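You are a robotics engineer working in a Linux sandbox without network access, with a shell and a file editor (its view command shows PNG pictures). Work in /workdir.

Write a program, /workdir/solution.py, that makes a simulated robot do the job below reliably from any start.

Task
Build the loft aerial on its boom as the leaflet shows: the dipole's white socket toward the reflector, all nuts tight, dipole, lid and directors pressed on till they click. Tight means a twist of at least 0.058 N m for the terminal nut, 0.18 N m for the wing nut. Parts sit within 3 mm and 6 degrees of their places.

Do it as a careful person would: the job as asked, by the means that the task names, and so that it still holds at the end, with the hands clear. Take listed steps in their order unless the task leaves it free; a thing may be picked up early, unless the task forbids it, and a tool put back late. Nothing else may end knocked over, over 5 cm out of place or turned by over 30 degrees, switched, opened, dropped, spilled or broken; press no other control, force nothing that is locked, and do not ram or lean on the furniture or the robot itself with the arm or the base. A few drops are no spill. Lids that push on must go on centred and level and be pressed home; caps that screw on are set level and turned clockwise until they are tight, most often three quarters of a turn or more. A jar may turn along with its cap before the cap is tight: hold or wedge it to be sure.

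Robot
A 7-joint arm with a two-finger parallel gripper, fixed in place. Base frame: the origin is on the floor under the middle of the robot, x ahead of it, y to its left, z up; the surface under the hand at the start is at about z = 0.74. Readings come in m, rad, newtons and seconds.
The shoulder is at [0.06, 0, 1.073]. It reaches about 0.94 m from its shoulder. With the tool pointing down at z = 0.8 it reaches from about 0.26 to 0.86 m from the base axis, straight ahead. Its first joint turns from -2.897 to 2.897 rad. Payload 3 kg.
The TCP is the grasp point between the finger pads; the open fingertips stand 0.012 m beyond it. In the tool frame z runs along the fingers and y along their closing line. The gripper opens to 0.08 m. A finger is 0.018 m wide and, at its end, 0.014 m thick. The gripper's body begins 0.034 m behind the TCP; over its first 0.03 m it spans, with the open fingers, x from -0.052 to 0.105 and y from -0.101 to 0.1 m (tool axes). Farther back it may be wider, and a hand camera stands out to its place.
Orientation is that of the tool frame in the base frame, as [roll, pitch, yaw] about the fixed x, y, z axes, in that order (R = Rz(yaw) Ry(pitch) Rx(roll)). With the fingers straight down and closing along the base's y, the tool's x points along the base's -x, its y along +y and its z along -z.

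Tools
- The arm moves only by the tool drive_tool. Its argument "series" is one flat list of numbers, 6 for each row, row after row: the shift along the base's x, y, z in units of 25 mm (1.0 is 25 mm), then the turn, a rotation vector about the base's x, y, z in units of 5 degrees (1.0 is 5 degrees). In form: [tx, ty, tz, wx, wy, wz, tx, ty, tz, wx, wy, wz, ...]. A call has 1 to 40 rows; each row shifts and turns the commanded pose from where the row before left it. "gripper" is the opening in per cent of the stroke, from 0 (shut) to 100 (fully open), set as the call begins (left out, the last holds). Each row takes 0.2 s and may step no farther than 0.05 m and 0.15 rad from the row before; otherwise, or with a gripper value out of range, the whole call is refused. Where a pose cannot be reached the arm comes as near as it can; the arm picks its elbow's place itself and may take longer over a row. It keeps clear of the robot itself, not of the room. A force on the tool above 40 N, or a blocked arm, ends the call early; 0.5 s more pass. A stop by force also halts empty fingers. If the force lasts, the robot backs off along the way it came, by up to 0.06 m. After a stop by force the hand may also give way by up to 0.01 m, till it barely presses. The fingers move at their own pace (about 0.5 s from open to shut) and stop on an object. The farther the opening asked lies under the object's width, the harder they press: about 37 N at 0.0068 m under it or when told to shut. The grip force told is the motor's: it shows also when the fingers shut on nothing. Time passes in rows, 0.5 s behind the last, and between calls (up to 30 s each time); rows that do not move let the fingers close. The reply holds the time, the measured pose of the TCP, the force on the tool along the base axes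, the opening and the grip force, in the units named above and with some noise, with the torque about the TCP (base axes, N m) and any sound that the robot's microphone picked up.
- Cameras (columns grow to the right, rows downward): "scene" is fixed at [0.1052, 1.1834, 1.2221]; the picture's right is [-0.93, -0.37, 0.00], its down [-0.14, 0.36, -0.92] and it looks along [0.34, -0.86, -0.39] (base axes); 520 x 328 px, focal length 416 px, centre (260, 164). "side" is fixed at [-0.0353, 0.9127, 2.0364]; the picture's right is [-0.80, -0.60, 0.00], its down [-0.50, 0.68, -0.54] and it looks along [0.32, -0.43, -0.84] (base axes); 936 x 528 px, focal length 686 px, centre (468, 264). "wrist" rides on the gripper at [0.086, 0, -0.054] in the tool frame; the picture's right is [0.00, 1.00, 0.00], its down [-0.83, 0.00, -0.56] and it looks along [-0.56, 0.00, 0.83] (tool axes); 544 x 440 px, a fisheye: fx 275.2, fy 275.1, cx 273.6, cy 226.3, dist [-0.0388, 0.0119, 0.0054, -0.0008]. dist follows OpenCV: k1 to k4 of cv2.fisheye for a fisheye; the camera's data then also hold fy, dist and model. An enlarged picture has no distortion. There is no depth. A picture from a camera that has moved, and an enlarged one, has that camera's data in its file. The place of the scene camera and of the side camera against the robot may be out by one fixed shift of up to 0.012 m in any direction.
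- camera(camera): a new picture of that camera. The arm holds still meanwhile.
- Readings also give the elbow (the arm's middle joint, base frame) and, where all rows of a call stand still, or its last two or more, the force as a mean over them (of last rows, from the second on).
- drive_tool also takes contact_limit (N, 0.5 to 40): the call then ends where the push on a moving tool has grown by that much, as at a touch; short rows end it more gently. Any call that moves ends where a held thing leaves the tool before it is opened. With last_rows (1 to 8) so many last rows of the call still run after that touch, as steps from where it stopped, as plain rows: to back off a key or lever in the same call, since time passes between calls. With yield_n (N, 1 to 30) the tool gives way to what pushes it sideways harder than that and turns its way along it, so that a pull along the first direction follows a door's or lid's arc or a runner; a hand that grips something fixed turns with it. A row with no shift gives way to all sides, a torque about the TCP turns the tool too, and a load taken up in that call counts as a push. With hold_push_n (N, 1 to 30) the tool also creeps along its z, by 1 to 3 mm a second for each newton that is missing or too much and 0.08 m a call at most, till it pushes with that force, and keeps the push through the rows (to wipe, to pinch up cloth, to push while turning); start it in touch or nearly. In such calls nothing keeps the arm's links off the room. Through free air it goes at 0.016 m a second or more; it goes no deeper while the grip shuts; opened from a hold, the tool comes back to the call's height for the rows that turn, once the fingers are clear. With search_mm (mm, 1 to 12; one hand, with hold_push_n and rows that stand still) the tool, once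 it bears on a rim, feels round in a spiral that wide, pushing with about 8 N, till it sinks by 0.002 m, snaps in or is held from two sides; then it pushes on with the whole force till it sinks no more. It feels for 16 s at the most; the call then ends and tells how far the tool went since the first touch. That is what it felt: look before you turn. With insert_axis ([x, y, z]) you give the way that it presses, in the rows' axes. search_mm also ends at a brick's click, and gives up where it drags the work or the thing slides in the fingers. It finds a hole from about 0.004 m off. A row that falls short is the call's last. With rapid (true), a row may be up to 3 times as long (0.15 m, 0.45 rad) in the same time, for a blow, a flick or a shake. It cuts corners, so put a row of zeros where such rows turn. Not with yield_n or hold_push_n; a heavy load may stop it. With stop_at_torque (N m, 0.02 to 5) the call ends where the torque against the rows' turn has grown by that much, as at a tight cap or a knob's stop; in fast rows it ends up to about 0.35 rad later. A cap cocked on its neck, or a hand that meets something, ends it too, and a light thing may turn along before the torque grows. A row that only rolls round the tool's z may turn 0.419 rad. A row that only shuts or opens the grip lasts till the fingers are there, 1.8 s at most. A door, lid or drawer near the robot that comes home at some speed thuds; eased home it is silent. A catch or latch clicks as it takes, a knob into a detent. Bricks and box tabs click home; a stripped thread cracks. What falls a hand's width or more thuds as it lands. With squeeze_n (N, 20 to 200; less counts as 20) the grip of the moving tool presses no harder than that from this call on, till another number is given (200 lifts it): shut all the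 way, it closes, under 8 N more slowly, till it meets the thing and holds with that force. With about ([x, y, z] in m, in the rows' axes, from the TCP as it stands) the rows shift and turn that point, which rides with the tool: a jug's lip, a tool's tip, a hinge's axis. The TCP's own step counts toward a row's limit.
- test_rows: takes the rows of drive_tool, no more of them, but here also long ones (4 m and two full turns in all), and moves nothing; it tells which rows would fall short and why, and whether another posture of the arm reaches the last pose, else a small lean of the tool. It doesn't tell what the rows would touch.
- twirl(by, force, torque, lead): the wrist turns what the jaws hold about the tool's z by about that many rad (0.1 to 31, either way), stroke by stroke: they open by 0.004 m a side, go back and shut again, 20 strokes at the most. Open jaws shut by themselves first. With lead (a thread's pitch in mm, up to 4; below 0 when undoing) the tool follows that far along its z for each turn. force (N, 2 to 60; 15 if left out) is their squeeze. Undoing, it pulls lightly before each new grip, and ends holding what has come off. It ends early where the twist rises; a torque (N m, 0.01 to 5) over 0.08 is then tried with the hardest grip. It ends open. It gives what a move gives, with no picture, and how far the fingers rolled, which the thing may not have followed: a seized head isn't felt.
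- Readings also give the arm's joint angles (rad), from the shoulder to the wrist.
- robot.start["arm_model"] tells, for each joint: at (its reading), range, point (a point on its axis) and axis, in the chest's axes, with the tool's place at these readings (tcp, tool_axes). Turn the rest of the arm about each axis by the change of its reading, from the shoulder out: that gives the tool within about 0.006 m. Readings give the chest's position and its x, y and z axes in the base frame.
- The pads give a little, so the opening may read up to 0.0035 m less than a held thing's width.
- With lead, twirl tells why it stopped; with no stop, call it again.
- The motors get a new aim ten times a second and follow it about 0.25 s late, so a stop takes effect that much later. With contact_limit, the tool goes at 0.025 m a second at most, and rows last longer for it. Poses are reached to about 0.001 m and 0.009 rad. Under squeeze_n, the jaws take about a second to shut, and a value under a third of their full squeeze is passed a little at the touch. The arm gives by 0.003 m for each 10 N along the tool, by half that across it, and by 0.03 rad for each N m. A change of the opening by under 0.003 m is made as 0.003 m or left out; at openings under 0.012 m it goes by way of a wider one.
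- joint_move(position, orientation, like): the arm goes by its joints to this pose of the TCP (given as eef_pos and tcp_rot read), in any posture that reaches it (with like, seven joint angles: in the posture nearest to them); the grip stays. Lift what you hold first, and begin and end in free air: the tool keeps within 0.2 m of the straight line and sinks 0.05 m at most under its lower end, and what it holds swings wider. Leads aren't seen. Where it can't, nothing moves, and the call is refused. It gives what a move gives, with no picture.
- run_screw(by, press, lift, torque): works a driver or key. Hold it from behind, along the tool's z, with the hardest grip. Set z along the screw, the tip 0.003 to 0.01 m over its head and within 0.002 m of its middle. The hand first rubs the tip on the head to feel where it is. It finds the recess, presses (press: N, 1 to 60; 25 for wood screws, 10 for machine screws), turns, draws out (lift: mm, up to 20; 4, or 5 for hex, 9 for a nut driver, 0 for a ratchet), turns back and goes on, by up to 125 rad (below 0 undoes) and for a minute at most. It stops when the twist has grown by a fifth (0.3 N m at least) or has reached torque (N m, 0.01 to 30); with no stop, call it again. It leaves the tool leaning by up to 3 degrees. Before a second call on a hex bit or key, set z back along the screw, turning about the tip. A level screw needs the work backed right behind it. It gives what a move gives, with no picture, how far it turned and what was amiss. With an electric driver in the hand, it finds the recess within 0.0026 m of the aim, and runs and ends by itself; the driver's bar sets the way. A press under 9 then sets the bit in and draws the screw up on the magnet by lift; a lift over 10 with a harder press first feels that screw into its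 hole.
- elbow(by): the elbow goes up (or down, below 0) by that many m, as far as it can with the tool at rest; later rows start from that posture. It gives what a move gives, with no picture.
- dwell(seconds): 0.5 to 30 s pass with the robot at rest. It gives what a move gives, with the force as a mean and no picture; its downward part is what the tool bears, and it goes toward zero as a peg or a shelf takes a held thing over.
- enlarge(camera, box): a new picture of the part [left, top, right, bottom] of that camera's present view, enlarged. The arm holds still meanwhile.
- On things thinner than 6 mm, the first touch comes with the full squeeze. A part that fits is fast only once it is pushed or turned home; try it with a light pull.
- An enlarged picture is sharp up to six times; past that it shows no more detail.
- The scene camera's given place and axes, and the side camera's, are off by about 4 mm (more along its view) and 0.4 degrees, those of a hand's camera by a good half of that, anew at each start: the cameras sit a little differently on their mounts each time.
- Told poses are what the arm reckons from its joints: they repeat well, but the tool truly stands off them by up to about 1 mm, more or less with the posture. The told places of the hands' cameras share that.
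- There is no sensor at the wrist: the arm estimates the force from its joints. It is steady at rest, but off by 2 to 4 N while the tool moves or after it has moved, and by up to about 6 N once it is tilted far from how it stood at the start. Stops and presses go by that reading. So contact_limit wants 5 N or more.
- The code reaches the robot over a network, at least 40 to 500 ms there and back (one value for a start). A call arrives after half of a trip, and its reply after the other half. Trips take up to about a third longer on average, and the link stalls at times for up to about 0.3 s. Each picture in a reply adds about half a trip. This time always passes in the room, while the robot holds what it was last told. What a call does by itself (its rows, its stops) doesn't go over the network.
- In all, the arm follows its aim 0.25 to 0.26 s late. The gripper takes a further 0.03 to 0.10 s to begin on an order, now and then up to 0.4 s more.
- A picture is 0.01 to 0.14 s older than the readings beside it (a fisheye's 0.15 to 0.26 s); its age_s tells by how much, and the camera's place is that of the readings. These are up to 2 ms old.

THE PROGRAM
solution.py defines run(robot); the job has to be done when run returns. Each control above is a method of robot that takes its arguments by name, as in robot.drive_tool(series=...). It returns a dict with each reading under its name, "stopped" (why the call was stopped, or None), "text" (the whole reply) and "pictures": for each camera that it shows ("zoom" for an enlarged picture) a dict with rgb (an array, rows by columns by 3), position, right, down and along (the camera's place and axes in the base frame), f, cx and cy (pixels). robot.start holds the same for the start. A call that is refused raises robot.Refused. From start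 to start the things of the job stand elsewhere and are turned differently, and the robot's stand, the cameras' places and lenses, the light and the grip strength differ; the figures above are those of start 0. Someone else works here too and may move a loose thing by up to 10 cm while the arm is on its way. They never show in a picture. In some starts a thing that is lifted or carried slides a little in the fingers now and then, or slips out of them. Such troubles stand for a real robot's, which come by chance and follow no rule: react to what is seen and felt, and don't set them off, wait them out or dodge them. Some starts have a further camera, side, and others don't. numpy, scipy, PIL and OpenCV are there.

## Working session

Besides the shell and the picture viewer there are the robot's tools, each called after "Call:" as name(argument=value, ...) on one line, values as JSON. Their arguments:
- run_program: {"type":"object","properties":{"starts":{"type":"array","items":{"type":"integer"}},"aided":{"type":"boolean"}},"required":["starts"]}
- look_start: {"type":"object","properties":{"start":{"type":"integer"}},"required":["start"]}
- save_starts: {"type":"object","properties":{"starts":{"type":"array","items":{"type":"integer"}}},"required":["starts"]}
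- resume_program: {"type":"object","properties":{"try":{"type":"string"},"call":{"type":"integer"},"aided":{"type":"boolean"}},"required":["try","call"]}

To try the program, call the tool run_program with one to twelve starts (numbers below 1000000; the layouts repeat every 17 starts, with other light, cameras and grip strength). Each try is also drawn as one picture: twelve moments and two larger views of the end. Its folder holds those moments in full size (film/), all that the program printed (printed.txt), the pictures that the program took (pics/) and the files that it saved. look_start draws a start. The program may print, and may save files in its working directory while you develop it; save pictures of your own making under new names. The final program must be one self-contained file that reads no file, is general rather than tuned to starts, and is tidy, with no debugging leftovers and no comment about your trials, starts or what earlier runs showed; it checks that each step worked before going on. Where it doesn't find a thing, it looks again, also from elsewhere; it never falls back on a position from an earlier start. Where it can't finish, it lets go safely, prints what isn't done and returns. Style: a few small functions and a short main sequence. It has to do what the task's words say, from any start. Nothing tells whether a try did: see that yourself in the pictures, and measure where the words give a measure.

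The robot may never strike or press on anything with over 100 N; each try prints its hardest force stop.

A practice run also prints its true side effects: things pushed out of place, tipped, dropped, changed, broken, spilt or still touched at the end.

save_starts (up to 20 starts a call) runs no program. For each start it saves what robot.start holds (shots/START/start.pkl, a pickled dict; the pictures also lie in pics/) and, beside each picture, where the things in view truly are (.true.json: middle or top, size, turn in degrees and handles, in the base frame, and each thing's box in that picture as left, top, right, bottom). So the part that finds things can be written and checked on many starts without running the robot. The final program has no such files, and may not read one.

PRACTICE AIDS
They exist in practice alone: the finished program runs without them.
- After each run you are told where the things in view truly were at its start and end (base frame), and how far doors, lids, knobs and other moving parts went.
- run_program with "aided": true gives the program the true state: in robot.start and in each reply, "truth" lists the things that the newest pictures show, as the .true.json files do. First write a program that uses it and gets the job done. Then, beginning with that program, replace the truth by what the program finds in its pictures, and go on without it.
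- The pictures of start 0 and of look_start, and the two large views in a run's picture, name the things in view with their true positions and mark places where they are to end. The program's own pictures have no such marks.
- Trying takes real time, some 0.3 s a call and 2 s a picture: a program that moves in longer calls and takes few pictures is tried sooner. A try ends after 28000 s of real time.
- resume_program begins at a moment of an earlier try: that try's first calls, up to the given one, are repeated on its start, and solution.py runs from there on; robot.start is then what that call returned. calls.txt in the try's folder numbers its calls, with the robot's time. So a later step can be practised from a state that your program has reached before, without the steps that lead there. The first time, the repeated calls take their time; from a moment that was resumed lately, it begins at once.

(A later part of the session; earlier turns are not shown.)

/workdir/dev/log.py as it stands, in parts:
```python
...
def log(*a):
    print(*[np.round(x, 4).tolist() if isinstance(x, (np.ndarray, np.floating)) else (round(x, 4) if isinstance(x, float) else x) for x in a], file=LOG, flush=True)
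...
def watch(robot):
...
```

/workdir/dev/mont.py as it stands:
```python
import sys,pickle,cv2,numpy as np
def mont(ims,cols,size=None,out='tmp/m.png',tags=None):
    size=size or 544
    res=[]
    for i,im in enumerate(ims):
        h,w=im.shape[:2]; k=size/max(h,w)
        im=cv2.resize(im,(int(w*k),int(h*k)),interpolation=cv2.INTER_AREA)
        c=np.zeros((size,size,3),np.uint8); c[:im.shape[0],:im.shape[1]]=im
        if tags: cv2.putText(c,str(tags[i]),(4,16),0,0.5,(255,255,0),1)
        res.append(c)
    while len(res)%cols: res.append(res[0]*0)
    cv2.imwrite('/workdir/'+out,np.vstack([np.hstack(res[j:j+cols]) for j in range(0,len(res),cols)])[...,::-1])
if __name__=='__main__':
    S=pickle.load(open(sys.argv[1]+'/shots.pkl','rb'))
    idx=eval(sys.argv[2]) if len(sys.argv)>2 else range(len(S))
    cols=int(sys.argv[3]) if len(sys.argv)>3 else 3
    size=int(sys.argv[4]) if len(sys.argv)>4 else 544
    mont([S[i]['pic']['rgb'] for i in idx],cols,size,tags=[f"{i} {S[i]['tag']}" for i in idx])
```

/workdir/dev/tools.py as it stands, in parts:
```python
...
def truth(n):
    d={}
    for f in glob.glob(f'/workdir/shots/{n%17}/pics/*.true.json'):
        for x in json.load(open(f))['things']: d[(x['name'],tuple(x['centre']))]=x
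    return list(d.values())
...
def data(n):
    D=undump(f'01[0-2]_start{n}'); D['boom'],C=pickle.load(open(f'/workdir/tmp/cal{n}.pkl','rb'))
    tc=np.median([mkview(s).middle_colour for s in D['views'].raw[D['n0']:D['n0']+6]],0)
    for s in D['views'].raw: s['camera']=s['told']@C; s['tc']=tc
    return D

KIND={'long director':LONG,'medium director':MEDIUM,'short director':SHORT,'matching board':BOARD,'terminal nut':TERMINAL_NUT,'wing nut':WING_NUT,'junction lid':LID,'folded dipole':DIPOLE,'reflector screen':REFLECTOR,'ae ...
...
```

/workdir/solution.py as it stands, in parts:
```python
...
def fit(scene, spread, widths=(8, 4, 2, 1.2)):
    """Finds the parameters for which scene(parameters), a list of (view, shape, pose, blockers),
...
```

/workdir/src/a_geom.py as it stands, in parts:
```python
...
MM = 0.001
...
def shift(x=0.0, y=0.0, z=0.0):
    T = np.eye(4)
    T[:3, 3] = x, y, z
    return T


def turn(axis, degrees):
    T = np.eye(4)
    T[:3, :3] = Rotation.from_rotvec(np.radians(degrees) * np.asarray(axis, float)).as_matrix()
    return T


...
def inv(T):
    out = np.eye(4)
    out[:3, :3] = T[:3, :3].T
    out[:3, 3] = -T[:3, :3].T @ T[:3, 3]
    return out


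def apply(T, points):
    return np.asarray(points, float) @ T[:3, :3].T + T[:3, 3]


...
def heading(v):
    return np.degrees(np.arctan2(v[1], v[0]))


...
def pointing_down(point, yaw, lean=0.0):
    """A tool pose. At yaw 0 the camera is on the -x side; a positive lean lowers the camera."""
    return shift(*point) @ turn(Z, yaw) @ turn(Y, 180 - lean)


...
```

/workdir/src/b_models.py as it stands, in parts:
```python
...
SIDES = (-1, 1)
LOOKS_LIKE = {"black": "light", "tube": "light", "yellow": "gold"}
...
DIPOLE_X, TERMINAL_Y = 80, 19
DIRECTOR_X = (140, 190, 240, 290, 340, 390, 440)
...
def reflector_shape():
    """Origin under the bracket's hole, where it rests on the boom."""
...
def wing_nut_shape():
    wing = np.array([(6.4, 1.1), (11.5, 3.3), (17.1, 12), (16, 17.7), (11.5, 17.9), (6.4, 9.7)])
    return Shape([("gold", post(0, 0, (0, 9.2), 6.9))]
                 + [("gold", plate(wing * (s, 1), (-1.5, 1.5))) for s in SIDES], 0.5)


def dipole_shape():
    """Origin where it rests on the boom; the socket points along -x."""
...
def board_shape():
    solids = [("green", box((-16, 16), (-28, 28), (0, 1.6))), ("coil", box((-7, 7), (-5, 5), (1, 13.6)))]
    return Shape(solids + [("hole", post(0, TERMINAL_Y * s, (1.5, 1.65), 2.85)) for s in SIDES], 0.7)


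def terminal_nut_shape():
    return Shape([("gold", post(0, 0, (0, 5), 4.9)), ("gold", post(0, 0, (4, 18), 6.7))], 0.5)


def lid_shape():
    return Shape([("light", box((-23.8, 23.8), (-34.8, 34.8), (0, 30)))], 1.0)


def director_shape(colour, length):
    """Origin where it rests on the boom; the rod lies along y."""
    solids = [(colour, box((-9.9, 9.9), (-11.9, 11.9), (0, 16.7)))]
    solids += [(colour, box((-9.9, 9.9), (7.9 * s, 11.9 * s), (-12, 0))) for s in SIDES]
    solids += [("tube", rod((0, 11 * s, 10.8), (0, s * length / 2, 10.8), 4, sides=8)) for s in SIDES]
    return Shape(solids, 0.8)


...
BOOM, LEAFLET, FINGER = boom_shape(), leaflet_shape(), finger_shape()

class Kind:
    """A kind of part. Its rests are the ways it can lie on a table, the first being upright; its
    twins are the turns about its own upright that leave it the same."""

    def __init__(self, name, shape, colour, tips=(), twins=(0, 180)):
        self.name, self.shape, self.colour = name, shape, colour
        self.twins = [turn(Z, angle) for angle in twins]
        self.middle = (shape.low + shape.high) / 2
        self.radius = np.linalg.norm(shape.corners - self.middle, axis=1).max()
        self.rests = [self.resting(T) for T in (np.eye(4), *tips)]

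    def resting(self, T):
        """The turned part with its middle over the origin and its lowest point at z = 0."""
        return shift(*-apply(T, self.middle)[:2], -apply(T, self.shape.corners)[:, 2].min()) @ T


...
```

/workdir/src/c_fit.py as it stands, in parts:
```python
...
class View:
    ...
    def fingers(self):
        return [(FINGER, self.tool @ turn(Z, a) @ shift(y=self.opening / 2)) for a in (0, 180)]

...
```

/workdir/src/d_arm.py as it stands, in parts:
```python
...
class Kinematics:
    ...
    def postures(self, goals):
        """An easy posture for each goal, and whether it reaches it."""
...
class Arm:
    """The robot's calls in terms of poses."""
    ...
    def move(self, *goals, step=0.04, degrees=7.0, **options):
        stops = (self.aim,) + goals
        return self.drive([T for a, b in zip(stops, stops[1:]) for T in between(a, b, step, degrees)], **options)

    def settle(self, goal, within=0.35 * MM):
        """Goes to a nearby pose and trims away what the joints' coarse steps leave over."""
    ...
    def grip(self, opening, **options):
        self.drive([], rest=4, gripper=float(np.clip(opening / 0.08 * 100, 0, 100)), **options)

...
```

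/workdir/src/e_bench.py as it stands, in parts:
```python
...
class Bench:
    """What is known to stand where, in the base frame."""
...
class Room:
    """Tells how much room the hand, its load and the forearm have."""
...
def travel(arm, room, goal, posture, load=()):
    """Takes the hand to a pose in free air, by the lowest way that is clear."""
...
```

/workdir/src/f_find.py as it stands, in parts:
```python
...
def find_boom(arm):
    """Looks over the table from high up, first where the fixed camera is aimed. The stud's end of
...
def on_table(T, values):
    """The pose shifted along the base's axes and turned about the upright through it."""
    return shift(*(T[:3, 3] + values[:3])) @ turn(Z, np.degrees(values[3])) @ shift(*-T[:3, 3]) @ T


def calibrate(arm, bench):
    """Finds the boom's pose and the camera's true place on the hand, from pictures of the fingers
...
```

```bash
cd /workdir; cat src/e_bench.py src/f_find.py dev/log.py dev/e5.py dev/tools.py dev/build.sh
```

```text
# ---------------------------------------------------------------- keeping clear of things

WALL_X, WALL_Y = 0.845, 0.50
TRAVEL_HEIGHTS = (0.04, 0.08, 0.13, 0.18, 0.24, 0.31, 0.38, 0.46)


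class Bench:
    """What is known to stand where, in the base frame."""

    def __init__(self, boom):
        self.boom, self.leaflet, self.parts = boom, None, []

    @property
    def table(self):
        """The boom's frame, let down onto the table."""
        return self.boom @ shift(z=-BOOM_HEIGHT)

    def things(self, without=None):
        known = [(BOOM, self.boom), (LEAFLET, self.leaflet)]
        known += [(part.shape, part.pose) for part in self.parts if part is not without]
        return [(shape, pose) for shape, pose in known if pose is not None]


class Room:
    """Tells how much room the hand, its load and the forearm have."""

    def __init__(self, bench, without=None):
        self.table = bench.table
        self.cloud = np.vstack([apply(pose, shape.cloud) for shape, pose in bench.things(without)])
        self.tree = cKDTree(self.cloud)

    def over_table(self, shape, T):
        return apply(inv(self.table) @ T, shape.corners)[:, 2].min()

    def around(self, shape, T, most=0.02):
        to_walls = ((WALL_X, WALL_Y) - apply(inv(self.table) @ T, shape.corners)[:, :2]).min()
        return min(to_walls, shape.clearance(apply(inv(T), self.cloud), most))

    def forearm_clear(self, kinematics, postures):
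        joints = kinematics.forward(postures)[2]
        spots = np.stack([joints[:, 6], joints[:, 5], 0.7 * joints[:, 5] + 0.3 * joints[:, 3], joints[:, 3]], 1)
        x, y, z = apply(inv(self.table), spots).transpose(2, 0, 1)
        return (np.minimum.reduce([WALL_X - x, WALL_Y - y, z, self.tree.query(spots)[0]]) > 0.08).all(1)

    def passable(self, bodies, poses, margin):
        """Whether the bodies, each a shape with its pose in the tool, keep a margin at all the tool's poses."""
        return all(self.over_table(shape, T @ held) > min(margin, 0.005) and self.around(shape, T @ held) >= margin
                   for T in poses for shape, held in bodies)


def raised(T, z):
    return shift(z=max(0.0, z - T[2, 3])) @ T


def travel(arm, room, goal, posture, load=()):
    """Takes the hand to a pose in free air, by the lowest way that is clear."""
    kinematics, bodies = arm.kinematics, [(hand_shape(round(arm.opening / MM)), np.eye(4)), *load]
    for height in TRAVEL_HEIGHTS:
        first, last = raised(arm.aim, room.table[2, 3] + height), raised(goal, room.table[2, 3] + height)
        ends, reached = kinematics.solve(np.array([first, last]), [arm.joints, posture], 12)
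        postures = np.linspace(*ends, 2 + int(np.abs((ends[1] - ends[0]) * (3, 3, 2, 2, 1, 1, 1)).max() / 0.1))
        middle = list(kinematics.forward(postures)[0])
        if room.passable(bodies, middle, 0.012) and room.forearm_clear(kinematics, postures).all():
            break
    way = [arm.aim] + middle + [goal]
    arm.move(*thinned(way)[1:-1])
    if np.abs(arm.joints - ends[1]).max() > 0.2 and not arm.reading["stopped"]:
        arm.swing(middle[-1], ends[1])
    return arm.move(goal)


def thinned(poses):
    """Leaves out the poses that lie close to the one before."""
    kept = poses[:2]
    for T, following in zip(poses[2:-2], poses[3:-1]):
        distance, angle = gap(kept[-1], following)
        if distance > 0.045 or angle > 8:
            kept.append(T)
    return kept + poses[-2:]


def viewpoint(arm, room, target, distance, side=(0, 0, 1), sight_lines=()):
    """A reachable, clear pose from which the camera sees the target, as nearly from that side as
    may be. Returns it with its posture, or None."""
    lens = arm.mount @ shift(z=distance)
    poses = np.array([T @ shift(*-lens[:3, 3]) for yaw in range(0, 360, 20) for lean in (-55, -45, -34, -20, -5, 10)
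                      for T in [pointing_down(target, yaw, lean)]])
    postures, reached = arm.kinematics.postures(poses)
    eyes = (poses @ arm.mount)[:, :3, 3]
    off_side = np.arccos(np.clip((eyes - target) @ side / distance / np.linalg.norm(side), -1, 1))
    cost = 3 * off_side + 0.3 * np.abs(postures - arm.joints).sum(1) + arm.kinematics.strain(postures)
    reached &= room.forearm_clear(arm.kinematics, postures)
    for i in np.flatnonzero(reached)[np.argsort(cost[reached])]:
        hidden = any(shape.hides(apply(inv(T), [target]), apply(inv(T), eyes[i]), 0.012)[0] for shape, T in sight_lines)
        if not hidden and room.passable([(hand_shape(80), np.eye(4))], [poses[i]], 0.02):
            return poses[i], postures[i]
    return None


# ---------------------------------------------------------------- finding things

def spot_boom(view, height):
    """The best place in a wide view for a bright bar of the boom's length: (score, pose)."""
    grey = np.log(view.smooth.min(2) + 10)
    cells = np.arange(-0.6, 0.6, 0.003)
    along = np.r_[[-0.5] * 10, [1.0] * 171, [-0.5] * 10].astype(np.float32) / 171
    best = (0.0, None)
    for yaw in np.arange(0, 180, 1.0):
        frame = shift(*view.camera[:2, 3], height) @ turn(Z, yaw)
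        level = view.top_view(grey, frame, cells)
        sides = np.maximum(np.roll(level, 6, 0), np.roll(level, -6, 0))
        ridge = np.clip((level - sides) / 0.5, 0, 1) * (np.minimum(np.roll(level, 8, 0), np.roll(level, -8, 0)) > 0)
        score = cv2.sepFilter2D(ridge, -1, along, np.ones(3, np.float32) / 3, borderType=cv2.BORDER_CONSTANT)
        row, column = np.unravel_index(score.argmax(), score.shape)
        if score[row, column] > best[0]:
            best = score[row, column], frame @ shift(cells[column], cells[row])
    return best


def find_boom(arm):
    """Looks over the table from high up, first where the fixed camera is aimed. The stud's end of
    the boom is the one on the robot's left."""
    scene = camera_pose(arm.robot.start["pictures"]["scene"])
    aimed_at = scene[:3, 3] + scene[:3, 2] * (TABLE_Z - scene[2, 3]) / scene[2, 2]
    for offset in (15, 40, -5, 65, 25, 5):
        bearing = heading(aimed_at) + offset
        goal = pointing_down(apply(turn(Z, bearing), (0.6, 0, 1.22)), bearing, -15)
        arm.swing(goal, arm.kinematics.postures(goal[None])[0][0])
        view = arm.picture((70, 30, 474, 300))
        score, middle = spot_boom(view, TABLE_Z + BOOM_HEIGHT)
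        if score > 0.85:
            return middle @ turn(Z, 180 * (np.cross(middle[:3, 3], middle[:3, 0])[2] > 0)) @ shift(-0.198), view
    return None, None


def on_table(T, values):
    """The pose shifted along the base's axes and turned about the upright through it."""
    return shift(*(T[:3, 3] + values[:3])) @ turn(Z, np.degrees(values[3])) @ shift(*-T[:3, 3]) @ T


def calibrate(arm, bench):
    """Finds the boom's pose and the camera's true place on the hand, from pictures of the fingers
    and of the boom with the hand rolled three ways."""
    views = []
    for x, rolls in ((0.05, (1.2, -0.9, -3.0)), (0.35, (-3.0, -0.9, 1.2))):
        spot = apply(bench.boom, (x, -0.02, 0.22))
        posture = arm.kinematics.postures(pointing_down(spot, heading(spot))[None])[0][0]
        for posture[6] in rolls:
            arm.swing(arm.kinematics.forward(posture[None])[0][0], posture)
            views.append(arm.look(apply(bench.boom, [(x - 0.11, 0, 0), (x + 0.11, 0, 0)]), 0.02))
    fingers = [arm.look(apply(arm.tool, (0, 0.047 * s, 0)), 0.02) for s in SIDES]

    def scene(values):
        for view in views + fingers:
            view.camera = view.told @ nudge(values[4:])
        boom = on_table(bench.boom, values)
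        return ([(view, BOOM, boom, view.fingers()) for view in views]
                + [(view, FINGER, T, []) for view in fingers for _, T in view.fingers()])

    spread = (0.01, 0.01, 0.00015, 0.02) + (0.004,) * 3 + (0.005,) * 3
    values, _ = fit(lambda values: scene(values)[:len(views)], spread, (10, 6, 3, 1.5))
    values, share = fit(scene, spread, (6, 3, 1.5, 1, 1), values)
    bench.boom, arm.correction = on_table(bench.boom, values), nudge(values[4:])
    arm.table_colour = np.median([view.middle_colour for view in views], axis=0)
    return share


class Sighting:
    """A place where a kind of part explains a picture's colours: over an area (m2) in all, and so
    well (up to 1) for the share of it that is in sight."""

    def __init__(self, kind, pose, area, quality, in_sight):
        self.kind, self.pose, self.area, self.quality, self.in_sight = kind, pose, area, quality, in_sight


def stencil(kind, T, eye, frame, cells):
    """The part as the eye sees it against the frame's plane, in three layers: its grey faces, the
    faces of its own colour, and a rim round it where that colour should not be."""
    labels, eye, T = np.zeros((len(cells),) * 2, np.uint8), apply(inv(frame), eye), inv(frame) @ T
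    solids = [(apply(T, solid), LOOKS_LIKE.get(c, c)) for solid, c in zip(kind.shape.solids, kind.shape.colours)]
    for points, colour in sorted(solids, key=lambda solid: solid[0][:, 2].max() - (solid[1] == "mirror")):
        cast = eye[:2] + (points[:, :2] - eye[:2]) * eye[2] / np.maximum(eye[2] - points[:, 2:], 0.01)
        fill(labels, (cast - cells[0]) / (cells[1] - cells[0]), {"light": 1, kind.colour: 2}.get(colour, 3))
    rim = cv2.dilate(labels, np.ones((7, 7))).astype(bool) & (labels == 0)
    return np.dstack([labels == 1, labels == 2, rim]).astype(np.float32)


def search(view, open_sight, table, kind, spot, reach, rests=None):
    """The kind's best rest, turn and place within a reach of a spot, by the view's colours."""
    cell = np.clip(kind.radius / 45, 0.5 * MM, 5 * MM)
    grey, own = (view.colours[..., COLOURS.index(colour)] for colour in ("light", kind.colour))
    evidence = np.dstack([2 * grey - 1, 2 * own - 1, -own, np.ones_like(own)]) * open_sight[..., None]
    frame = shift(*spot[:2], table[2, 3] + 0.01)
    slant = np.linalg.norm((view.eye - spot)[:2]) / (view.eye - spot)[2]
    size = int((kind.radius + slant * (kind.shape.high - kind.shape.low)[2]) / cell) + 4
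    slack = int(reach / cell) + 1
    laid = view.top_view(evidence, frame, cell * np.arange(-size - slack, size + slack + 1))
    colours, sight = np.ascontiguousarray(laid[..., :3]), laid[..., 3]

    def attempt(rest, yaw):
        T = shift(*spot[:2], table[2, 3]) @ turn(Z, yaw) @ rest
        layers = stencil(kind, T, view.eye, frame, cell * np.arange(-size, size + 1))
        scores = cv2.matchTemplate(colours, layers, cv2.TM_CCORR)
        row, column = np.unravel_index(scores.argmax(), scores.shape)
        body = layers[..., :2].sum(2)
        seen = (body * sight[row:row + len(body), column:column + len(body)]).sum()
        return Sighting(kind, shift(cell * (column - slack), cell * (row - slack)) @ T, scores.max() * cell ** 2,
                        scores.max() / (seen + 1), seen / (body.sum() + 1)), rest, yaw

    tries = [attempt(rest, yaw) for rest in rests or kind.rests
             for yaw in range(0, 360 // (len(kind.twins) if rest is kind.rests[0] else 1), 10)]
    tries.sort(key=lambda found: -found[0].area)
    tries += [attempt(rest, yaw + step) for _, rest, yaw in tries[:4] for step in (-5, -2.5, 2.5)]
    return max(tries, key=lambda found: found[0].area)[0]


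def about_middle(kind, T, values):
    """The pose shifted and turned about the part's middle, along and about the base's axes."""
    middle = apply(T, kind.middle)
    return shift(*middle) @ nudge(values) @ shift(*-middle) @ T


def refine(views, kind, T, blockers, reach=3 * MM):
    """Fits a part that rests on the table to the views' edges."""
    width = reach / 2 * views[-1].f / np.linalg.norm(views[-1].eye - T[:3, 3])
    tilt = 0.05 if kind is WING_NUT else 1e-4
    values, share = fit(lambda at: [(view, kind.shape, about_middle(kind, T, at), view.hand() + blockers) for view in views],
                        (reach, reach, 0.05 * MM, tilt, tilt, 0.1), np.geomspace(max(width, 1.5), 1.2, 4))
    return about_middle(kind, T, values), share

import pickle, time, traceback
LOG = open('log.txt', 'w')
VIEWS = []
def log(*a):
    print(*[np.round(x, 4).tolist() if isinstance(x, (np.ndarray, np.floating)) else (round(x, 4) if isinstance(x, float) else x) for x in a], file=LOG, flush=True)
_picture = Arm.picture
def picture(self, box):
    v = _picture(self, box); v.joints = self.joints; v.tag = ''; v.tc = self.table_colour; VIEWS.append(v); return v
Arm.picture = picture
_call = Arm.call
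SKIP = ('time','eef_pos','tcp_rot','contact_force','wrist_torque','gripper_width','grip_force','joint angles','elbow','chest position','chest axes',"joints allow a turn about the tool's z of",'truth','mean force')
NCALL = [0]
def call(self, name, **k):
    r = _call(self, name, **k)
    extra = [l for l in r['text'].split('\n') if l.split(':')[0] not in SKIP and l.strip()]
    kk = {a: (len(b) // 6 if a == 'series' else b) for a, b in k.items() if a not in ('position', 'orientation', 'like')}
    log('   >', r['time'], name, kk, 'p', r['eef_pos'], 'F', r['contact_force'], 'Tz', r['wrist_torque'][2], 'w', r['gripper_width'], r['grip_force'], r['stopped'] or '', extra or '')
    return r
Arm.call = call
def dump(**more):
    keep = [dict(rgb=cv2.imencode('.png', v.rgb)[1], f=v.f, centre=v.centre, told=v.told, camera=v.camera, tool=v.tool, opening=v.opening, tag=v.tag, tc=v.tc) for v in VIEWS]
    pickle.dump(dict(views=keep, **more), open('dump.pkl', 'wb'))

TRUTH = {}
def watch(robot):
    e = robot.enlarge
    class R:
        def __getattr__(s, k): return getattr(robot, k)
        def enlarge(s, **k):
            r = e(**k); R.last = r.get('truth') or []
            for x in R.last: TRUTH[(x['name'], tuple(x['centre']))] = x
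            return r
    return R()

TOUCH = []
def run(robot):
    arm = Arm(watch(robot))
    try:
        boom, view = find_boom(arm)
        values, share = fit(lambda p: [(view, BOOM, on_table(boom, p), view.fingers())], (0.01, 0.01, 0.002, 0.02), (4, 2, 1.2, 1))
        bench = Bench(on_table(boom, values)); log('first', values, share)
        n0 = len(VIEWS); b0 = bench.boom
        t = time.process_time()
        share = calibrate(arm, bench)
        log('cal', share, bench.boom[:3, 3], heading(bench.boom[:3, 0]), arm.correction[:3, 3] * 1000, rotvec(arm.correction) * 1000, time.process_time() - t)
        bench.leaflet = bench.table @ shift(0.21, 0.15) @ turn(Z, 90)
        n1 = len(VIEWS)
        for x, s in ((-0.22, -0.35), (-0.22, 0.3), (0.18, 0.3), (0.18, -0.35), (0.58, -0.35), (0.58, 0.3)):
            target = apply(bench.table, (x, 0.0, 0)); room = Room(bench)
            vp = viewpoint(arm, room, target, 0.42, bench.boom[:3, :3] @ (0, s, 1))
            if vp is None: log('no viewpoint', x, s); continue
            travel(arm, room, *vp)
            arm.look(apply(bench.table, box((x - 0.2, x + 0.2), (-0.2, 0.27), (0,))), 0.0)
        rng = np.random.default_rng(int(abs(robot.start['eef_pos'][0]) * 1e4))
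        for x in sorted(TRUTH.values(), key=lambda x: -apply(inv(bench.boom), x['centre'])[0]):
            if x['name'].split()[-1] not in ('dipole', 'lid', 'director', 'board', 'screen', 'nut'): continue
            target = np.array(x['centre']); room = Room(bench); big = max(x['size']) > 0.2
            vp = viewpoint(arm, room, target, 0.28 if big else 0.2, (0, 0, 1), [(BOOM, bench.boom)])
            if vp is None: log('no viewpoint', x); continue
            travel(arm, room, *vp)
            v = arm.look(target, 0.14 if big else 0.085); v.tag = x
        # a touch on the boom
        q = pointing_down(apply(bench.boom, (0.215, 0, 0.03)), heading(bench.boom[:3, 0]) + 90)
        arm.grip(0.004)
        travel(arm, Room(bench), q, arm.kinematics.postures(q[None])[0][0])
        arm.move(shift(z=-0.0155) @ q); arm.drive([], rest=3); f0 = arm.reading['contact_force'][2]
        for k in range(12):
            arm.move(shift(z=-0.001) @ arm.aim, rest=2)
            TOUCH.append((apply(inv(bench.boom), arm.tool[:3, 3])[2] * 1000, arm.reading['contact_force'][2] - f0)); log('touch', apply(inv(bench.boom), arm.tool[:3, 3])[2] * 1000, arm.reading['contact_force'][2] - f0)
            if arm.reading['contact_force'][2] - f0 > 8: break
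        arm.move(q)
        dump(touch=TOUCH, truth=list(TRUTH.values()), boom=bench.boom, correction=arm.correction, n0=n0, n1=n1, b0=b0, start={k: v for k, v in robot.start.items() if k != 'pictures'})
    except Exception:
        log(traceback.format_exc()); dump()
import sys,pickle,glob,json,time
sys.path.insert(0,'/workdir/dev')
from mont import mont
for _f in sorted(glob.glob('/workdir/src/[a-y]_*.py')): exec(compile(open(_f).read(),_f,'exec'))
np.set_printoptions(precision=4,suppress=True,linewidth=160)
def toolpose(p,r):
    T=shift(*p); T[:3,:3]=Rotation.from_euler('xyz',r).as_matrix(); return T
def load(run):
    S=pickle.load(open(f'/workdir/runs/{run}/shots.pkl','rb'))
    V=[]
    for s in S:
        v=View(s['pic'],toolpose(s['pos'],s['rot']),s.get('w',0.08)); v.tag=s['tag']; v.truth=s.get('truth'); V.append(v)
    return V
def mkview(s):
    T=s['told']
    v=View(dict(rgb=cv2.imdecode(s['rgb'],1),f=s['f'],cx=s['centre'][0]+.5,cy=s['centre'][1]+.5,position=T[:3,3],right=T[:3,0],down=T[:3,1],along=T[:3,2]),s['tool'],s['opening'],s.get('tc'))
    v.camera=s['camera']; v.tag=s['tag']; return v
class Lazy:
    def __init__(s,raw): s.raw=raw; s.c={}
    def __len__(s): return len(s.raw)
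    def __getitem__(s,i):
        if isinstance(i,slice): return [s[k] for k in range(*i.indices(len(s)))]
        if i not in s.c: s.c[i]=mkview(s.raw[i])
        return s.c[i]
def undump(run):
    D=pickle.load(open(glob.glob(f'/workdir/runs/{run}*/dump.pkl')[0] if not run.startswith('/') else run+'/dump.pkl','rb'))
    D['views']=Lazy(D['views']); return D
def truth(n):
    d={}
    for f in glob.glob(f'/workdir/shots/{n%17}/pics/*.true.json'):
        for x in json.load(open(f))['things']: d[(x['name'],tuple(x['centre']))]=x
    return list(d.values())
def draw(view,items,k=1,gamma=0.75):
    im=cv2.resize((255*(view.rgb/255.)**gamma).astype('u1'),None,fx=k,fy=k,interpolation=cv2.INTER_CUBIC)
    for shape,T,bl in items:
        idx=outline(view,shape,T,bl,5000)
        for p in (view.project(apply(T,shape.points[idx]))+0.5)*k-0.5:
            cv2.circle(im,(int(p[0]*16),int(p[1]*16)),9,(255,0,255),-1,cv2.LINE_AA,4)
    return im
def data(n):
    D=undump(f'01[0-2]_start{n}'); D['boom'],C=pickle.load(open(f'/workdir/tmp/cal{n}.pkl','rb'))
    tc=np.median([mkview(s).middle_colour for s in D['views'].raw[D['n0']:D['n0']+6]],0)
    for s in D['views'].raw: s['camera']=s['told']@C; s['tc']=tc
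    return D

KIND={'long director':LONG,'medium director':MEDIUM,'short director':SHORT,'matching board':BOARD,'terminal nut':TERMINAL_NUT,'wing nut':WING_NUT,'junction lid':LID,'folded dipole':DIPOLE,'reflector screen':REFLECTOR,'aerial leaflet':SHEET}
def err(kind,T,x):
    d=(apply(T,kind.middle)-x['centre'])*1000
    tilt=np.degrees(np.arccos(np.clip(T[2,2],-1,1)))
    return d,tilt
#!/bin/bash
# build.sh main.py : joins the sources and a main part into solution.py
cd /workdir; cat src/[a-y]_*.py "$@" > solution.py; python3 -m py_compile solution.py && wc -l solution.py
```

View /workdir/start0/pics/000_side.png

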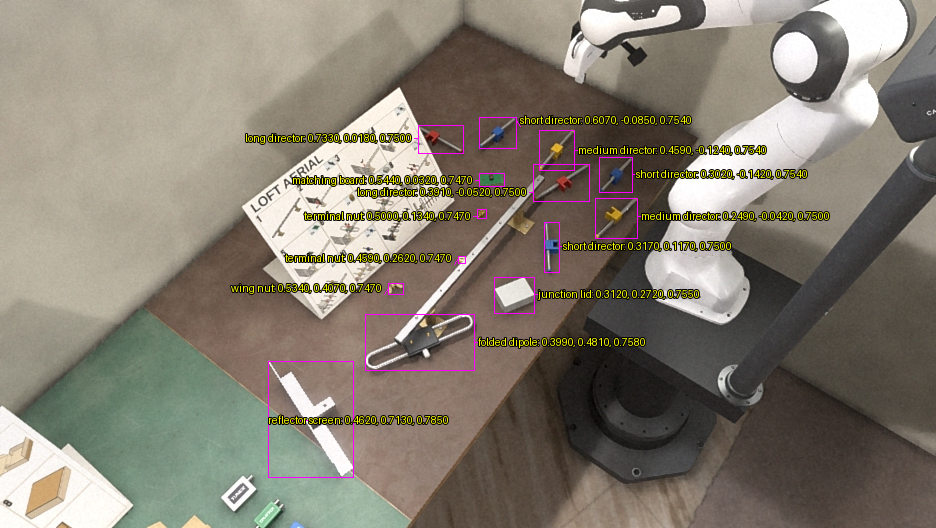

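```bash
cd /workdir; git add -A src dev >/dev/null 2>&1; git -c user.name=me -c user.email=me@x commit -qm "infrastructure" ; cat > tmp/a.py <<'E'
exec(open('/workdir/dev/tools.py').read())
for n in range(204,221):
    D=data(n); B=D['boom']
    if n in (204,):
        for x in truth(n): print(x)
    rob=apply(inv(B),(0,0,0))
    print(n, n%17, 'robot',rob[:2].round(2), ' '.join(f"{x['name'][:4]}{apply(inv(B),x['centre'])[:2].round(2).tolist()}" for x in truth(n) if x['name'] in KIND and x['name'] in ('reflector screen','folded dipole','junction lid','matching board','wing nut')))
E
python3 tmp/a.py; ls runs | tail -20
```

```text
{'name': 'matching board', 'centre': [0.544, 0.032, 0.747], 'size': [0.032, 0.056, 0.014], 'yaw': -45.0, 'tilt': 0, 'foot_top_z': [0.74, 0.754], 'box': [252, 146, 271, 154]}
{'name': 'reflector screen', 'centre': [0.462, 0.713, 0.785], 'size': [0.062, 0.24, 0.09], 'yaw': -107.0, 'tilt': 0, 'foot_top_z': [0.74, 0.83], 'box': [98, 229, 209, 328]}
{'name': 'long director', 'centre': [0.391, -0.052, 0.75], 'size': [0.02, 0.17, 0.029], 'yaw': -16.0, 'tilt': 90, 'foot_top_z': [0.74, 0.76], 'box': [298, 137, 327, 154]}
{'name': 'long director', 'centre': [0.733, 0.018, 0.75], 'size': [0.02, 0.17, 0.029], 'yaw': -90.0, 'tilt': 90, 'foot_top_z': [0.74, 0.76]}
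{'name': 'medium director', 'centre': [0.249, -0.042, 0.75], 'size': [0.02, 0.15, 0.029], 'yaw': 173.0, 'tilt': 90, 'foot_top_z': [0.74, 0.76], 'box': [353, 145, 369, 163]}
{'name': 'medium director', 'centre': [0.459, -0.124, 0.754], 'size': [0.02, 0.15, 0.029], 'yaw': 1.0, 'tilt': 0, 'foot_top_z': [0.74, 0.769], 'box': [299, 125, 308, 140]}
{'name': 'short director', 'centre': [0.302, -0.142, 0.754], 'size': [0.02, 0.13, 0.029], 'yaw': -3.0, 'tilt': 0, 'foot_top_z': [0.74, 0.769], 'box': [342, 130, 354, 145]}
{'name': 'short director', 'centre': [0.607, -0.085, 0.754], 'size': [0.02, 0.13, 0.029], 'yaw': -7.0, 'tilt': 0, 'foot_top_z': [0.74, 0.769], 'box': [246, 125, 267, 139]}
{'name': 'short director', 'centre': [0.317, 0.117, 0.75], 'size': [0.02, 0.13, 0.029], 'yaw': 36.0, 'tilt': 90, 'foot_top_z': [0.74, 0.76], 'box': [313, 159, 333, 180]}
{'name': 'folded dipole', 'centre': [0.399, 0.481, 0.758], 'size': [0.062, 0.244, 0.036], 'yaw': -28.0, 'tilt': 0, 'foot_top_z': [0.74, 0.775], 'box': [197, 202, 288, 245]}
{'name': 'terminal nut', 'centre': [0.5, 0.134, 0.747], 'size': [0.014, 0.013, 0.018], 'yaw': 5.0, 'tilt': 90, 'foot_top_z': [0.74, 0.753]}
{'name': 'terminal nut', 'centre': [0.459, 0.262, 0.747], 'size': [0.014, 0.013, 0.018], 'yaw': 123.0, 'tilt': 90, 'foot_top_z': [0.74, 0.753]}
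{'name': 'junction lid', 'centre': [0.312, 0.272, 0.755], 'size': [0.048, 0.07, 0.03], 'yaw': -29.0, 'tilt': 0, 'foot_top_z': [0.74, 0.77], 'box': [296, 178, 330, 203]}
{'name': 'wing nut', 'centre': [0.534, 0.407, 0.747], 'size': [0.034, 0.014, 0.018], 'yaw': -113.0, 'tilt': 90, 'foot_top_z': [0.74, 0.754], 'box': [203, 197, 216, 205]}
204 0 robot [ 0.47 -0.42] matc[0.43, 0.12] refl[-0.25, 0.04] fold[-0.02, -0.02] junc[0.19, -0.11] wing[0.06, 0.11]
205 1 robot [ 0.31 -0.57] matc[0.2, 0.04] refl[-0.2, 0.09] fold[-0.07, 0.05] junc[0.09, 0.06] wing[0.07, -0.18]
206 2 robot [ 0.31 -0.57] matc[0.19, 0.14] refl[-0.31, -0.04] fold[-0.12, 0.07] junc[0.02, 0.12] wing[0.13, -0.17]
207 3 robot [ 0.26 -0.52] matc[0.15, 0.12] refl[-0.26, 0.12] fold[-0.11, -0.04] junc[0.13, -0.08] wing[0.07, 0.17]
208 4 robot [ 0.36 -0.57] matc[0.29, 0.08] refl[-0.23, -0.03] fold[0.06, 0.11] junc[0.27, -0.08] wing[-0.04, -0.14]
209 5 robot [ 0.31 -0.57] matc[0.15, 0.06] refl[-0.18, -0.11] fold[-0.11, 0.1] junc[0.24, -0.05] wing[0.01, -0.11]
210 6 robot [ 0.26 -0.57] matc[0.23, -0.16] refl[-0.27, 0.08] fold[-0.0, 0.07] junc[0.13, -0.14] wing[-0.12, -0.1]
211 7 robot [ 0.06 -0.52] matc[0.23, -0.06] refl[-0.24, 0.17] fold[-0.09, 0.01] junc[0.16, 0.04] wing[0.35, -0.17]
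212 8 robot [ 0.31 -0.57] matc[0.12, 0.08] refl[-0.29, -0.0] fold[-0.16, -0.02] junc[-0.04, 0.08] wing[-0.03, -0.09]
213 9 robot [ 0.31 -0.52] matc[0.22, 0.07] refl[-0.25, -0.05] fold[-0.07, 0.06] junc[0.22, -0.07] wing[0.06, -0.17]
214 10 robot [ 0.37 -0.52] matc[0.24, 0.16] refl[-0.26, 0.01] fold[-0.09, 0.0] junc[0.13, 0.09] wing[0.23, -0.04]
215 11 robot [ 0.01 -0.47] matc[0.5, -0.09] refl[-0.26, -0.11] fold[0.1, 0.02] junc[0.27, 0.13] wing[0.0, -0.14]
216 12 robot [ 0.16 -0.52] matc[0.23, 0.07] refl[-0.28, 0.11] fold[-0.14, 0.02] junc[0.06, -0.15] wing[0.12, -0.02]
217 13 robot [ 0.37 -0.72] matc[0.23, -0.08] refl[-0.27, 0.0] fold[-0.08, -0.0] junc[0.11, -0.11] wing[0.09, -0.18]
218 14 robot [ 0.32 -0.57] matc[0.26, -0.18] refl[-0.19, 0.08] fold[0.16, 0.13] junc[0.14, -0.13] wing[0.19, -0.03]
219 15 robot [ 0.46 -0.57] matc[0.22, 0.09] refl[-0.24, -0.07] fold[-0.03, 0.1] junc[0.29, -0.04] wing[0.07, -0.13]
220 16 robot [ 0.46 -0.42] matc[0.1, 0.05] refl[-0.26, 0.03] fold[-0.13, 0.05] junc[0.19, 0.05] wing[0.08, -0.17]
008_start113
008_start115
009_start0
010_start205
010_start206
011_start204
011_start207
011_start208
011_start209
011_start210
011_start211
011_start212
011_start213
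012_start214
012_start215
012_start216
012_start217
012_start218
012_start219
012_start220bash: git: command not found
```

```bash
cd /workdir; python3 - <<'E'
s=open('src/b_models.py').read()
i=s.index('class Kind:')
s=s[:i]+'''class Hold:
    """A place for the TCP on a part and the axis that the fingers close along. A firm hold serves
    for mounting. To clear the table, the hand may take it higher by its slack."""

    def __init__(self, point, axis, width, firm=False, slack=4):
        self.point, self.axis, self.width = np.array(point) * MM, axis, width * MM
        self.firm, self.slack = firm, slack * MM


class Kind:
    """A kind of part. Its rests are the ways it can lie on a table, the first being upright; its
    twins are the turns about its own upright that leave it the same."""

    def __init__(self, name, shape, colour, holds=(), tips=(), twins=(0, 180)):
        self.name, self.shape, self.colour, self.holds = name, shape, colour, holds
        self.twins = [turn(Z, angle) for angle in twins]
        self.middle = (shape.low + shape.high) / 2
        self.radius = np.linalg.norm(shape.corners - self.middle, axis=1).max()
        self.rests = [self.resting(T) for T in (np.eye(4), *tips)]

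    def resting(self, T):
        """The turned part with its middle over the origin and its lowest point at z = 0."""
        return shift(*-apply(T, self.middle)[:2], -apply(T, self.shape.corners)[:, 2].min()) @ T


def director_kind(colour, length):
    holds = [Hold((0, 0, z), X, 19.8, firm=True) for z in (13, 21)]
    holds += [Hold((13.5 * s, 0, 3.6), Y, 23.8, slack=2) for s in SIDES]
    holds += [Hold((0, y * s, 10.8), axis, 8, slack=6) for y in (25, 40, 55) for s in SIDES for axis in (X, Z)]
    return Kind(f"{colour} director", director_shape(colour, length), LOOKS_LIKE.get(colour, colour), holds, [turn(Y, 90)])


REFLECTOR = Kind("reflector", reflector_shape(), "light", twins=(0,), holds=[
    Hold((-43.8, 0, 38), X, 2, firm=True), Hold((0, 0, -4), Y, 19.4), *(Hold((-43.8, 45 * s, 45), X, 2) for s in SIDES)])
WING_NUT = Kind("wing nut", wing_nut_shape(), "gold", tips=[turn(X, 90)], holds=[
    Hold((0, 0, 15.5), Y, 13.8, firm=True), Hold((0, 0, 14.5), X, 34.2, slack=9.5), Hold((0, 0, 7), Z, 15, slack=9.5)])
DIPOLE = Kind("dipole", dipole_shape(), "light", twins=(0,), holds=[
    Hold((0, 0, 10), Y, 69.6, firm=True), Hold((-35, 0, 7), Y, 10),
    *(Hold((0, y * s, 8), X, width) for y, width in ((22, 47.6), (48, 40), (70, 40), (92, 40)) for s in SIDES)])
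BOARD = Kind("matching board", board_shape(), "green", holds=[
    Hold((0, 0, 15), X, 14, firm=True), Hold((0, 0, 17), Y, 10)])
TERMINAL_NUT = Kind("terminal nut", terminal_nut_shape(), "gold", tips=[turn(X, 90)], twins=range(0, 360, 30), holds=[
    *(Hold((0, 0, 24.7), turn(Z, angle)[:3, 0], 13.4, firm=True) for angle in range(0, 180, 30)),
    Hold((0, 0, 11), X, 13.4, slack=9.5), Hold((0, 0, 9), Z, 18, slack=9.5)])
LID = Kind("lid", lid_shape(), "light", holds=[
    Hold((0, 0, 22), X, 47.6, firm=True), Hold((0, 0, 22), Y, 69.6), *(Hold((0, 22 * s, 22), X, 47.6) for s in SIDES)])
LONG, MEDIUM, SHORT = director_kind("red", 170), director_kind("yellow", 150), director_kind("blue", 130)
KINDS = (REFLECTOR, WING_NUT, DIPOLE, BOARD, TERMINAL_NUT, LID, LONG, MEDIUM, SHORT)
SHEET = Kind("leaflet", LEAFLET, "light", twins=(0,))

# The leaflet's steps: each kind with its seat in the boom's frame.
STEPS = [(kind, shift(*np.array(seat) * MM)) for kind, seat in (
    (REFLECTOR, (0, 0, 0)), (WING_NUT, (0, 0, 2)), (DIPOLE, (DIPOLE_X, 0, 0)), (BOARD, (DIPOLE_X, 0, 15)),
    *((TERMINAL_NUT, (DIPOLE_X, TERMINAL_Y * s, 16.6)) for s in SIDES), (LID, (DIPOLE_X, 0, 12)),
    *zip([LONG] * 2 + [MEDIUM] * 2 + [SHORT] * 3, [(x, 0, 0) for x in DIRECTOR_X]))]
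'''
open('src/b_models.py','w').write(s)
E
cat > dev/e6.py <<'E'

def run(robot):
    arm = Arm(watch(robot))
    try:
        boom, view = find_boom(arm)
        values, share = fit(lambda p: [(view, BOOM, on_table(boom, p), view.fingers())], (0.01, 0.01, 0.002, 0.02), (4, 2, 1.2, 1))
        bench = Bench(on_table(boom, values))
        share = calibrate(arm, bench)
        bench.leaflet = bench.table @ shift(0.21, 0.15) @ turn(Z, 90)
        B = bench.boom; yaw = heading(B[:3, 0])
        # pad reach: shut on the boom with little overlap
        q = pointing_down(apply(B, (0.265, 0, 0.04)), yaw)
        arm.grip(0.03)
        travel(arm, Room(bench), q, arm.kinematics.postures(q[None])[0][0])
        for z in (12.5, 11, 10, 9, 8, 6, 3):
            arm.settle(pointing_down(apply(B, (0.265, 0, z * MM)), yaw)); arm.grip(0)
            log('PAD', apply(inv(B), arm.tool[:3, 3]) * 1000, arm.opening, arm.reading['contact_force']); arm.grip(0.03)
        arm.move(q); arm.grip(0)
        # outer profile of the finger against the boom's top edge
        for h in (0, 10, 16, 22, 28, 31):
            arm.move(pointing_down(apply(B, (0.265, -0.05, 0.04)), yaw), pointing_down(apply(B, (0.265, -0.05, -h * MM)), yaw), contact_limit=8)
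            y0 = -(7.3 + 14 + max(0, h - 5) * 0.9 + 4)
            arm.move(pointing_down(apply(B, (0.265, max(y0, -46) * MM, -h * MM)), yaw), rest=3, contact_limit=8); f0 = np.array(arm.reading['contact_force'])
            for k in range(22):
                arm.move(shift(*B[:3, 1] * MM) @ arm.aim, rest=2)
                f = B[:3, :3].T @ (arm.reading['contact_force'] - f0)
                if np.linalg.norm(f) > 7: break
            p = apply(inv(B), arm.tool[:3, 3]) * 1000
            log('PROF', h, p, 'outer', -p[1] - 7.3 - arm.opening * 500, f)
            arm.move(pointing_down(apply(B, (0.265, -0.05, -h * MM)), yaw))
        # the body's underside
        arm.move(pointing_down(apply(B, (0.265, -0.06, -0.028)), yaw), rest=3); f0 = np.array(arm.reading['contact_force'])
        for k in range(14):
            arm.move(shift(z=-MM) @ arm.aim, rest=2)
            f = B[:3, :3].T @ (arm.reading['contact_force'] - f0)
            if np.linalg.norm(f) > 7: break
        log('BODY', apply(inv(B), arm.tool[:3, 3]) * 1000, f)
        arm.move(pointing_down(apply(B, (0.265, -0.06, 0.04)), yaw))
    except Exception:
        log(traceback.format_exc())
E
dev/build.sh dev/log.py dev/e6.py
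```

```text
926 solution.py
```

Call:
run_program(starts=[206], aided=true)

```text
start 206: the program ran to its end; ended at 221 s after 153 calls; force stops 2, the hardest at 40 N; side effects: none; picture: runs/013_start206/film.png
truly, at the start (base frame, m): matching board middle [0.417, 0.592, 0.747], turned -106.0 degrees; reflector screen middle [-0.066, 0.815, 0.785], turned 142.0 degrees; long director middle [0.293, 0.369, 0.75], turned -114.0 degrees; long director middle [0.632, 0.354, 0.75], turned 51.0 degrees; medium director middle [0.477, 0.302, 0.75], turned -40.0 degrees; medium director middle [0.633, 0.241, 0.754], turned 48.0 degrees; short director middle [0.534, 0.179, 0.75], turned -124.0 degrees; short director middle [0.645, 0.289, 0.754], turned 45.0 degrees; short director middle [0.781, 0.498, 0.75], turned 86.0 degrees; folded dipole middle [0.149, 0.757, 0.758], turned 138.0 degrees; terminal nut middle [0.403, 0.477, 0.747], turned -133.0 degrees; terminal nut middle [0.455, 0.45, 0.747], turned 93.0 degrees; junction lid middle [0.284, 0.696, 0.755], turned 132.0 degrees; wing nut middle [0.153, 0.411, 0.747], turned 161.0 degrees
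truly, at the end (base frame, m): matching board middle [0.417, 0.592, 0.747], turned -106.0 degrees; reflector screen middle [-0.066, 0.815, 0.785], turned 142.0 degrees; long director middle [0.293, 0.369, 0.75], turned -114.0 degrees; long director middle [0.632, 0.354, 0.75], turned 51.0 degrees; medium director middle [0.477, 0.302, 0.75], turned -40.0 degrees; medium director middle [0.633, 0.241, 0.754], turned 48.0 degrees; short director middle [0.534, 0.179, 0.75], turned -124.0 degrees; short director middle [0.645, 0.289, 0.754], turned 45.0 degrees; short director middle [0.781, 0.498, 0.75], turned 86.0 degrees; folded dipole middle [0.149, 0.757, 0.758], turned 138.0 degrees; terminal nut middle [0.403, 0.477, 0.747], turned -133.0 degrees; terminal nut middle [0.455, 0.45, 0.747], turned 93.0 degrees; junction lid middle [0.284, 0.696, 0.755], turned 132.0 degrees; wing nut middle [0.153, 0.411, 0.747], turned 161.0 degrees; aerial leaflet middle [0.539, 0.72, 0.873], turned -34.0 degrees
```

```bash
cd /workdir; grep -E "^(PAD|PROF|BODY|Trace)" runs/013_start206/log.txt; grep -iE "force|stop" runs/013_start206/log.txt | cut -c1-260 | head; tail -3 runs/013_start206/log.txt | cut -c1-200
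```

```text
PAD [265.0164, 0.1914, 12.4509] 0.0 [1.6, 0.1, 1.2]
PAD [265.2983, -0.3748, 11.6509] 0.0 [1.3, -1.3, 0.6]
PAD [265.1559, -0.9402, 9.8509] 0.015 [-0.9, -2.7, 0.3]
PAD [265.2976, -0.799, 8.8509] 0.015 [1.0, 0.1, -0.2]
PAD [264.6609, -1.0101, 7.9509] 0.015 [-0.5, -3.2, 3.0]
PAD [264.7317, -0.9395, 6.0509] 0.0163 [1.4, -1.2, 0.0]
PAD [264.8733, -0.7983, 2.9509] 0.015 [-1.0, -4.2, 0.2]
PROF 0 [265.1917, -21.8, -0.4491] outer 14.5 [-1.215, -7.7054, 2.0]
PROF 10 [264.5499, -24.9809, -9.9491] outer 17.6809 [0.9755, -8.6284, 3.0]
PROF 16 [265.4636, -28.3058, -15.9491] outer 21.0058 [-0.7917, -8.2718, 1.8]
PROF 22 [264.326, -31.9809, -22.0491] outer 24.6809 [-1.7108, -8.1996, 1.6]
PROF 28 [265.0327, -32.2649, -27.5491] outer 24.9649 [0.7632, -8.6987, 1.3]
PROF 31 [264.7491, -32.6887, -30.9491] outer 25.3887 [-1.0793, -11.0998, 3.1]
BODY [265.1295, -58.8523, -35.6491] [-0.3582, -2.7571, 8.0]
   > 54.1 drive_tool {'series': 4, 'gripper': 0.0} p [0.3681, 0.4384, 0.8299] F [1.0, 0.1, -0.2] Tz 0.03 w 0.015 24.8 stopped in row 1: the force on the tool passed its limit at 40 N (the readings are from after the stop); the commanded pose is now the measure
   > 55.8 drive_tool {'series': 4, 'gripper': 37.5} p [0.368, 0.4384, 0.83] F [1.3, -0.2, -0.1] Tz 0.12 w 0.0299 0.0  ['stops so far: 1, the hardest at 40 N']
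   > 56.8 drive_tool {'series': 2} p [0.3681, 0.4393, 0.829] F [1.0, 0.8, 0.2] Tz 0.13 w 0.0299 0.1  ['stops so far: 1, the hardest at 40 N']
   > 57.8 drive_tool {'series': 2} p [0.368, 0.4394, 0.8291] F [1.0, 0.8, 0.2] Tz 0.14 w 0.0299 0.1  ['stops so far: 1, the hardest at 40 N']
   > 58.8 drive_tool {'series': 2} p [0.3693, 0.4391, 0.829] F [1.2, 0.6, 0.3] Tz 0.08 w 0.0299 0.0  ['stops so far: 1, the hardest at 40 N']
   > 59.8 drive_tool {'series': 2} p [0.3682, 0.4394, 0.8289] F [1.6, 0.1, 0.4] Tz 0.06 w 0.0299 0.1  ['stops so far: 1, the hardest at 40 N']
   > 61.5 drive_tool {'series': 4, 'gripper': 0.0} p [0.3675, 0.4387, 0.829] F [-0.5, -3.2, 3.0] Tz -0.22 w 0.015 24.9  ['stops so far: 1, the hardest at 40 N']
   > 63.1 drive_tool {'series': 4, 'gripper': 37.5} p [0.3688, 0.4394, 0.829] F [1.2, 0.3, 0.4] Tz 0.06 w 0.0299 0.1  ['stops so far: 1, the hardest at 40 N']
   > 64.1 drive_tool {'series': 2} p [0.369, 0.4395, 0.8267] F [1.6, -0.2, 0.8] Tz 0.06 w 0.0299 0.0  ['stops so far: 1, the hardest at 40 N']
   > 65.1 drive_tool {'series': 2} p [0.3682, 0.4387, 0.8269] F [2.1, -1.0, 0.1] Tz 0.2 w 0.0299 0.1  ['stops so far: 1, the hardest at 40 N']
   > 219.9 drive_tool {'series': 3} p [0.327, 0.3974, 0.7854] F [-0.9, -2.2, 8.8] Tz 0.08 w 0.0 19.6  ['stops so far: 2, the hardest at 40 N']
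BODY [265.1295, -58.8523, -35.6491] [-0.3582, -2.7571, 8.0]
   > 220.9 drive_tool {'series': 2} p [0.3261, 0.396, 0.8586] F [0.1, -0.7, -0.6] Tz 0.05 w 0.0 20.2  ['stops so far: 2, the hardest at 40 N']
```

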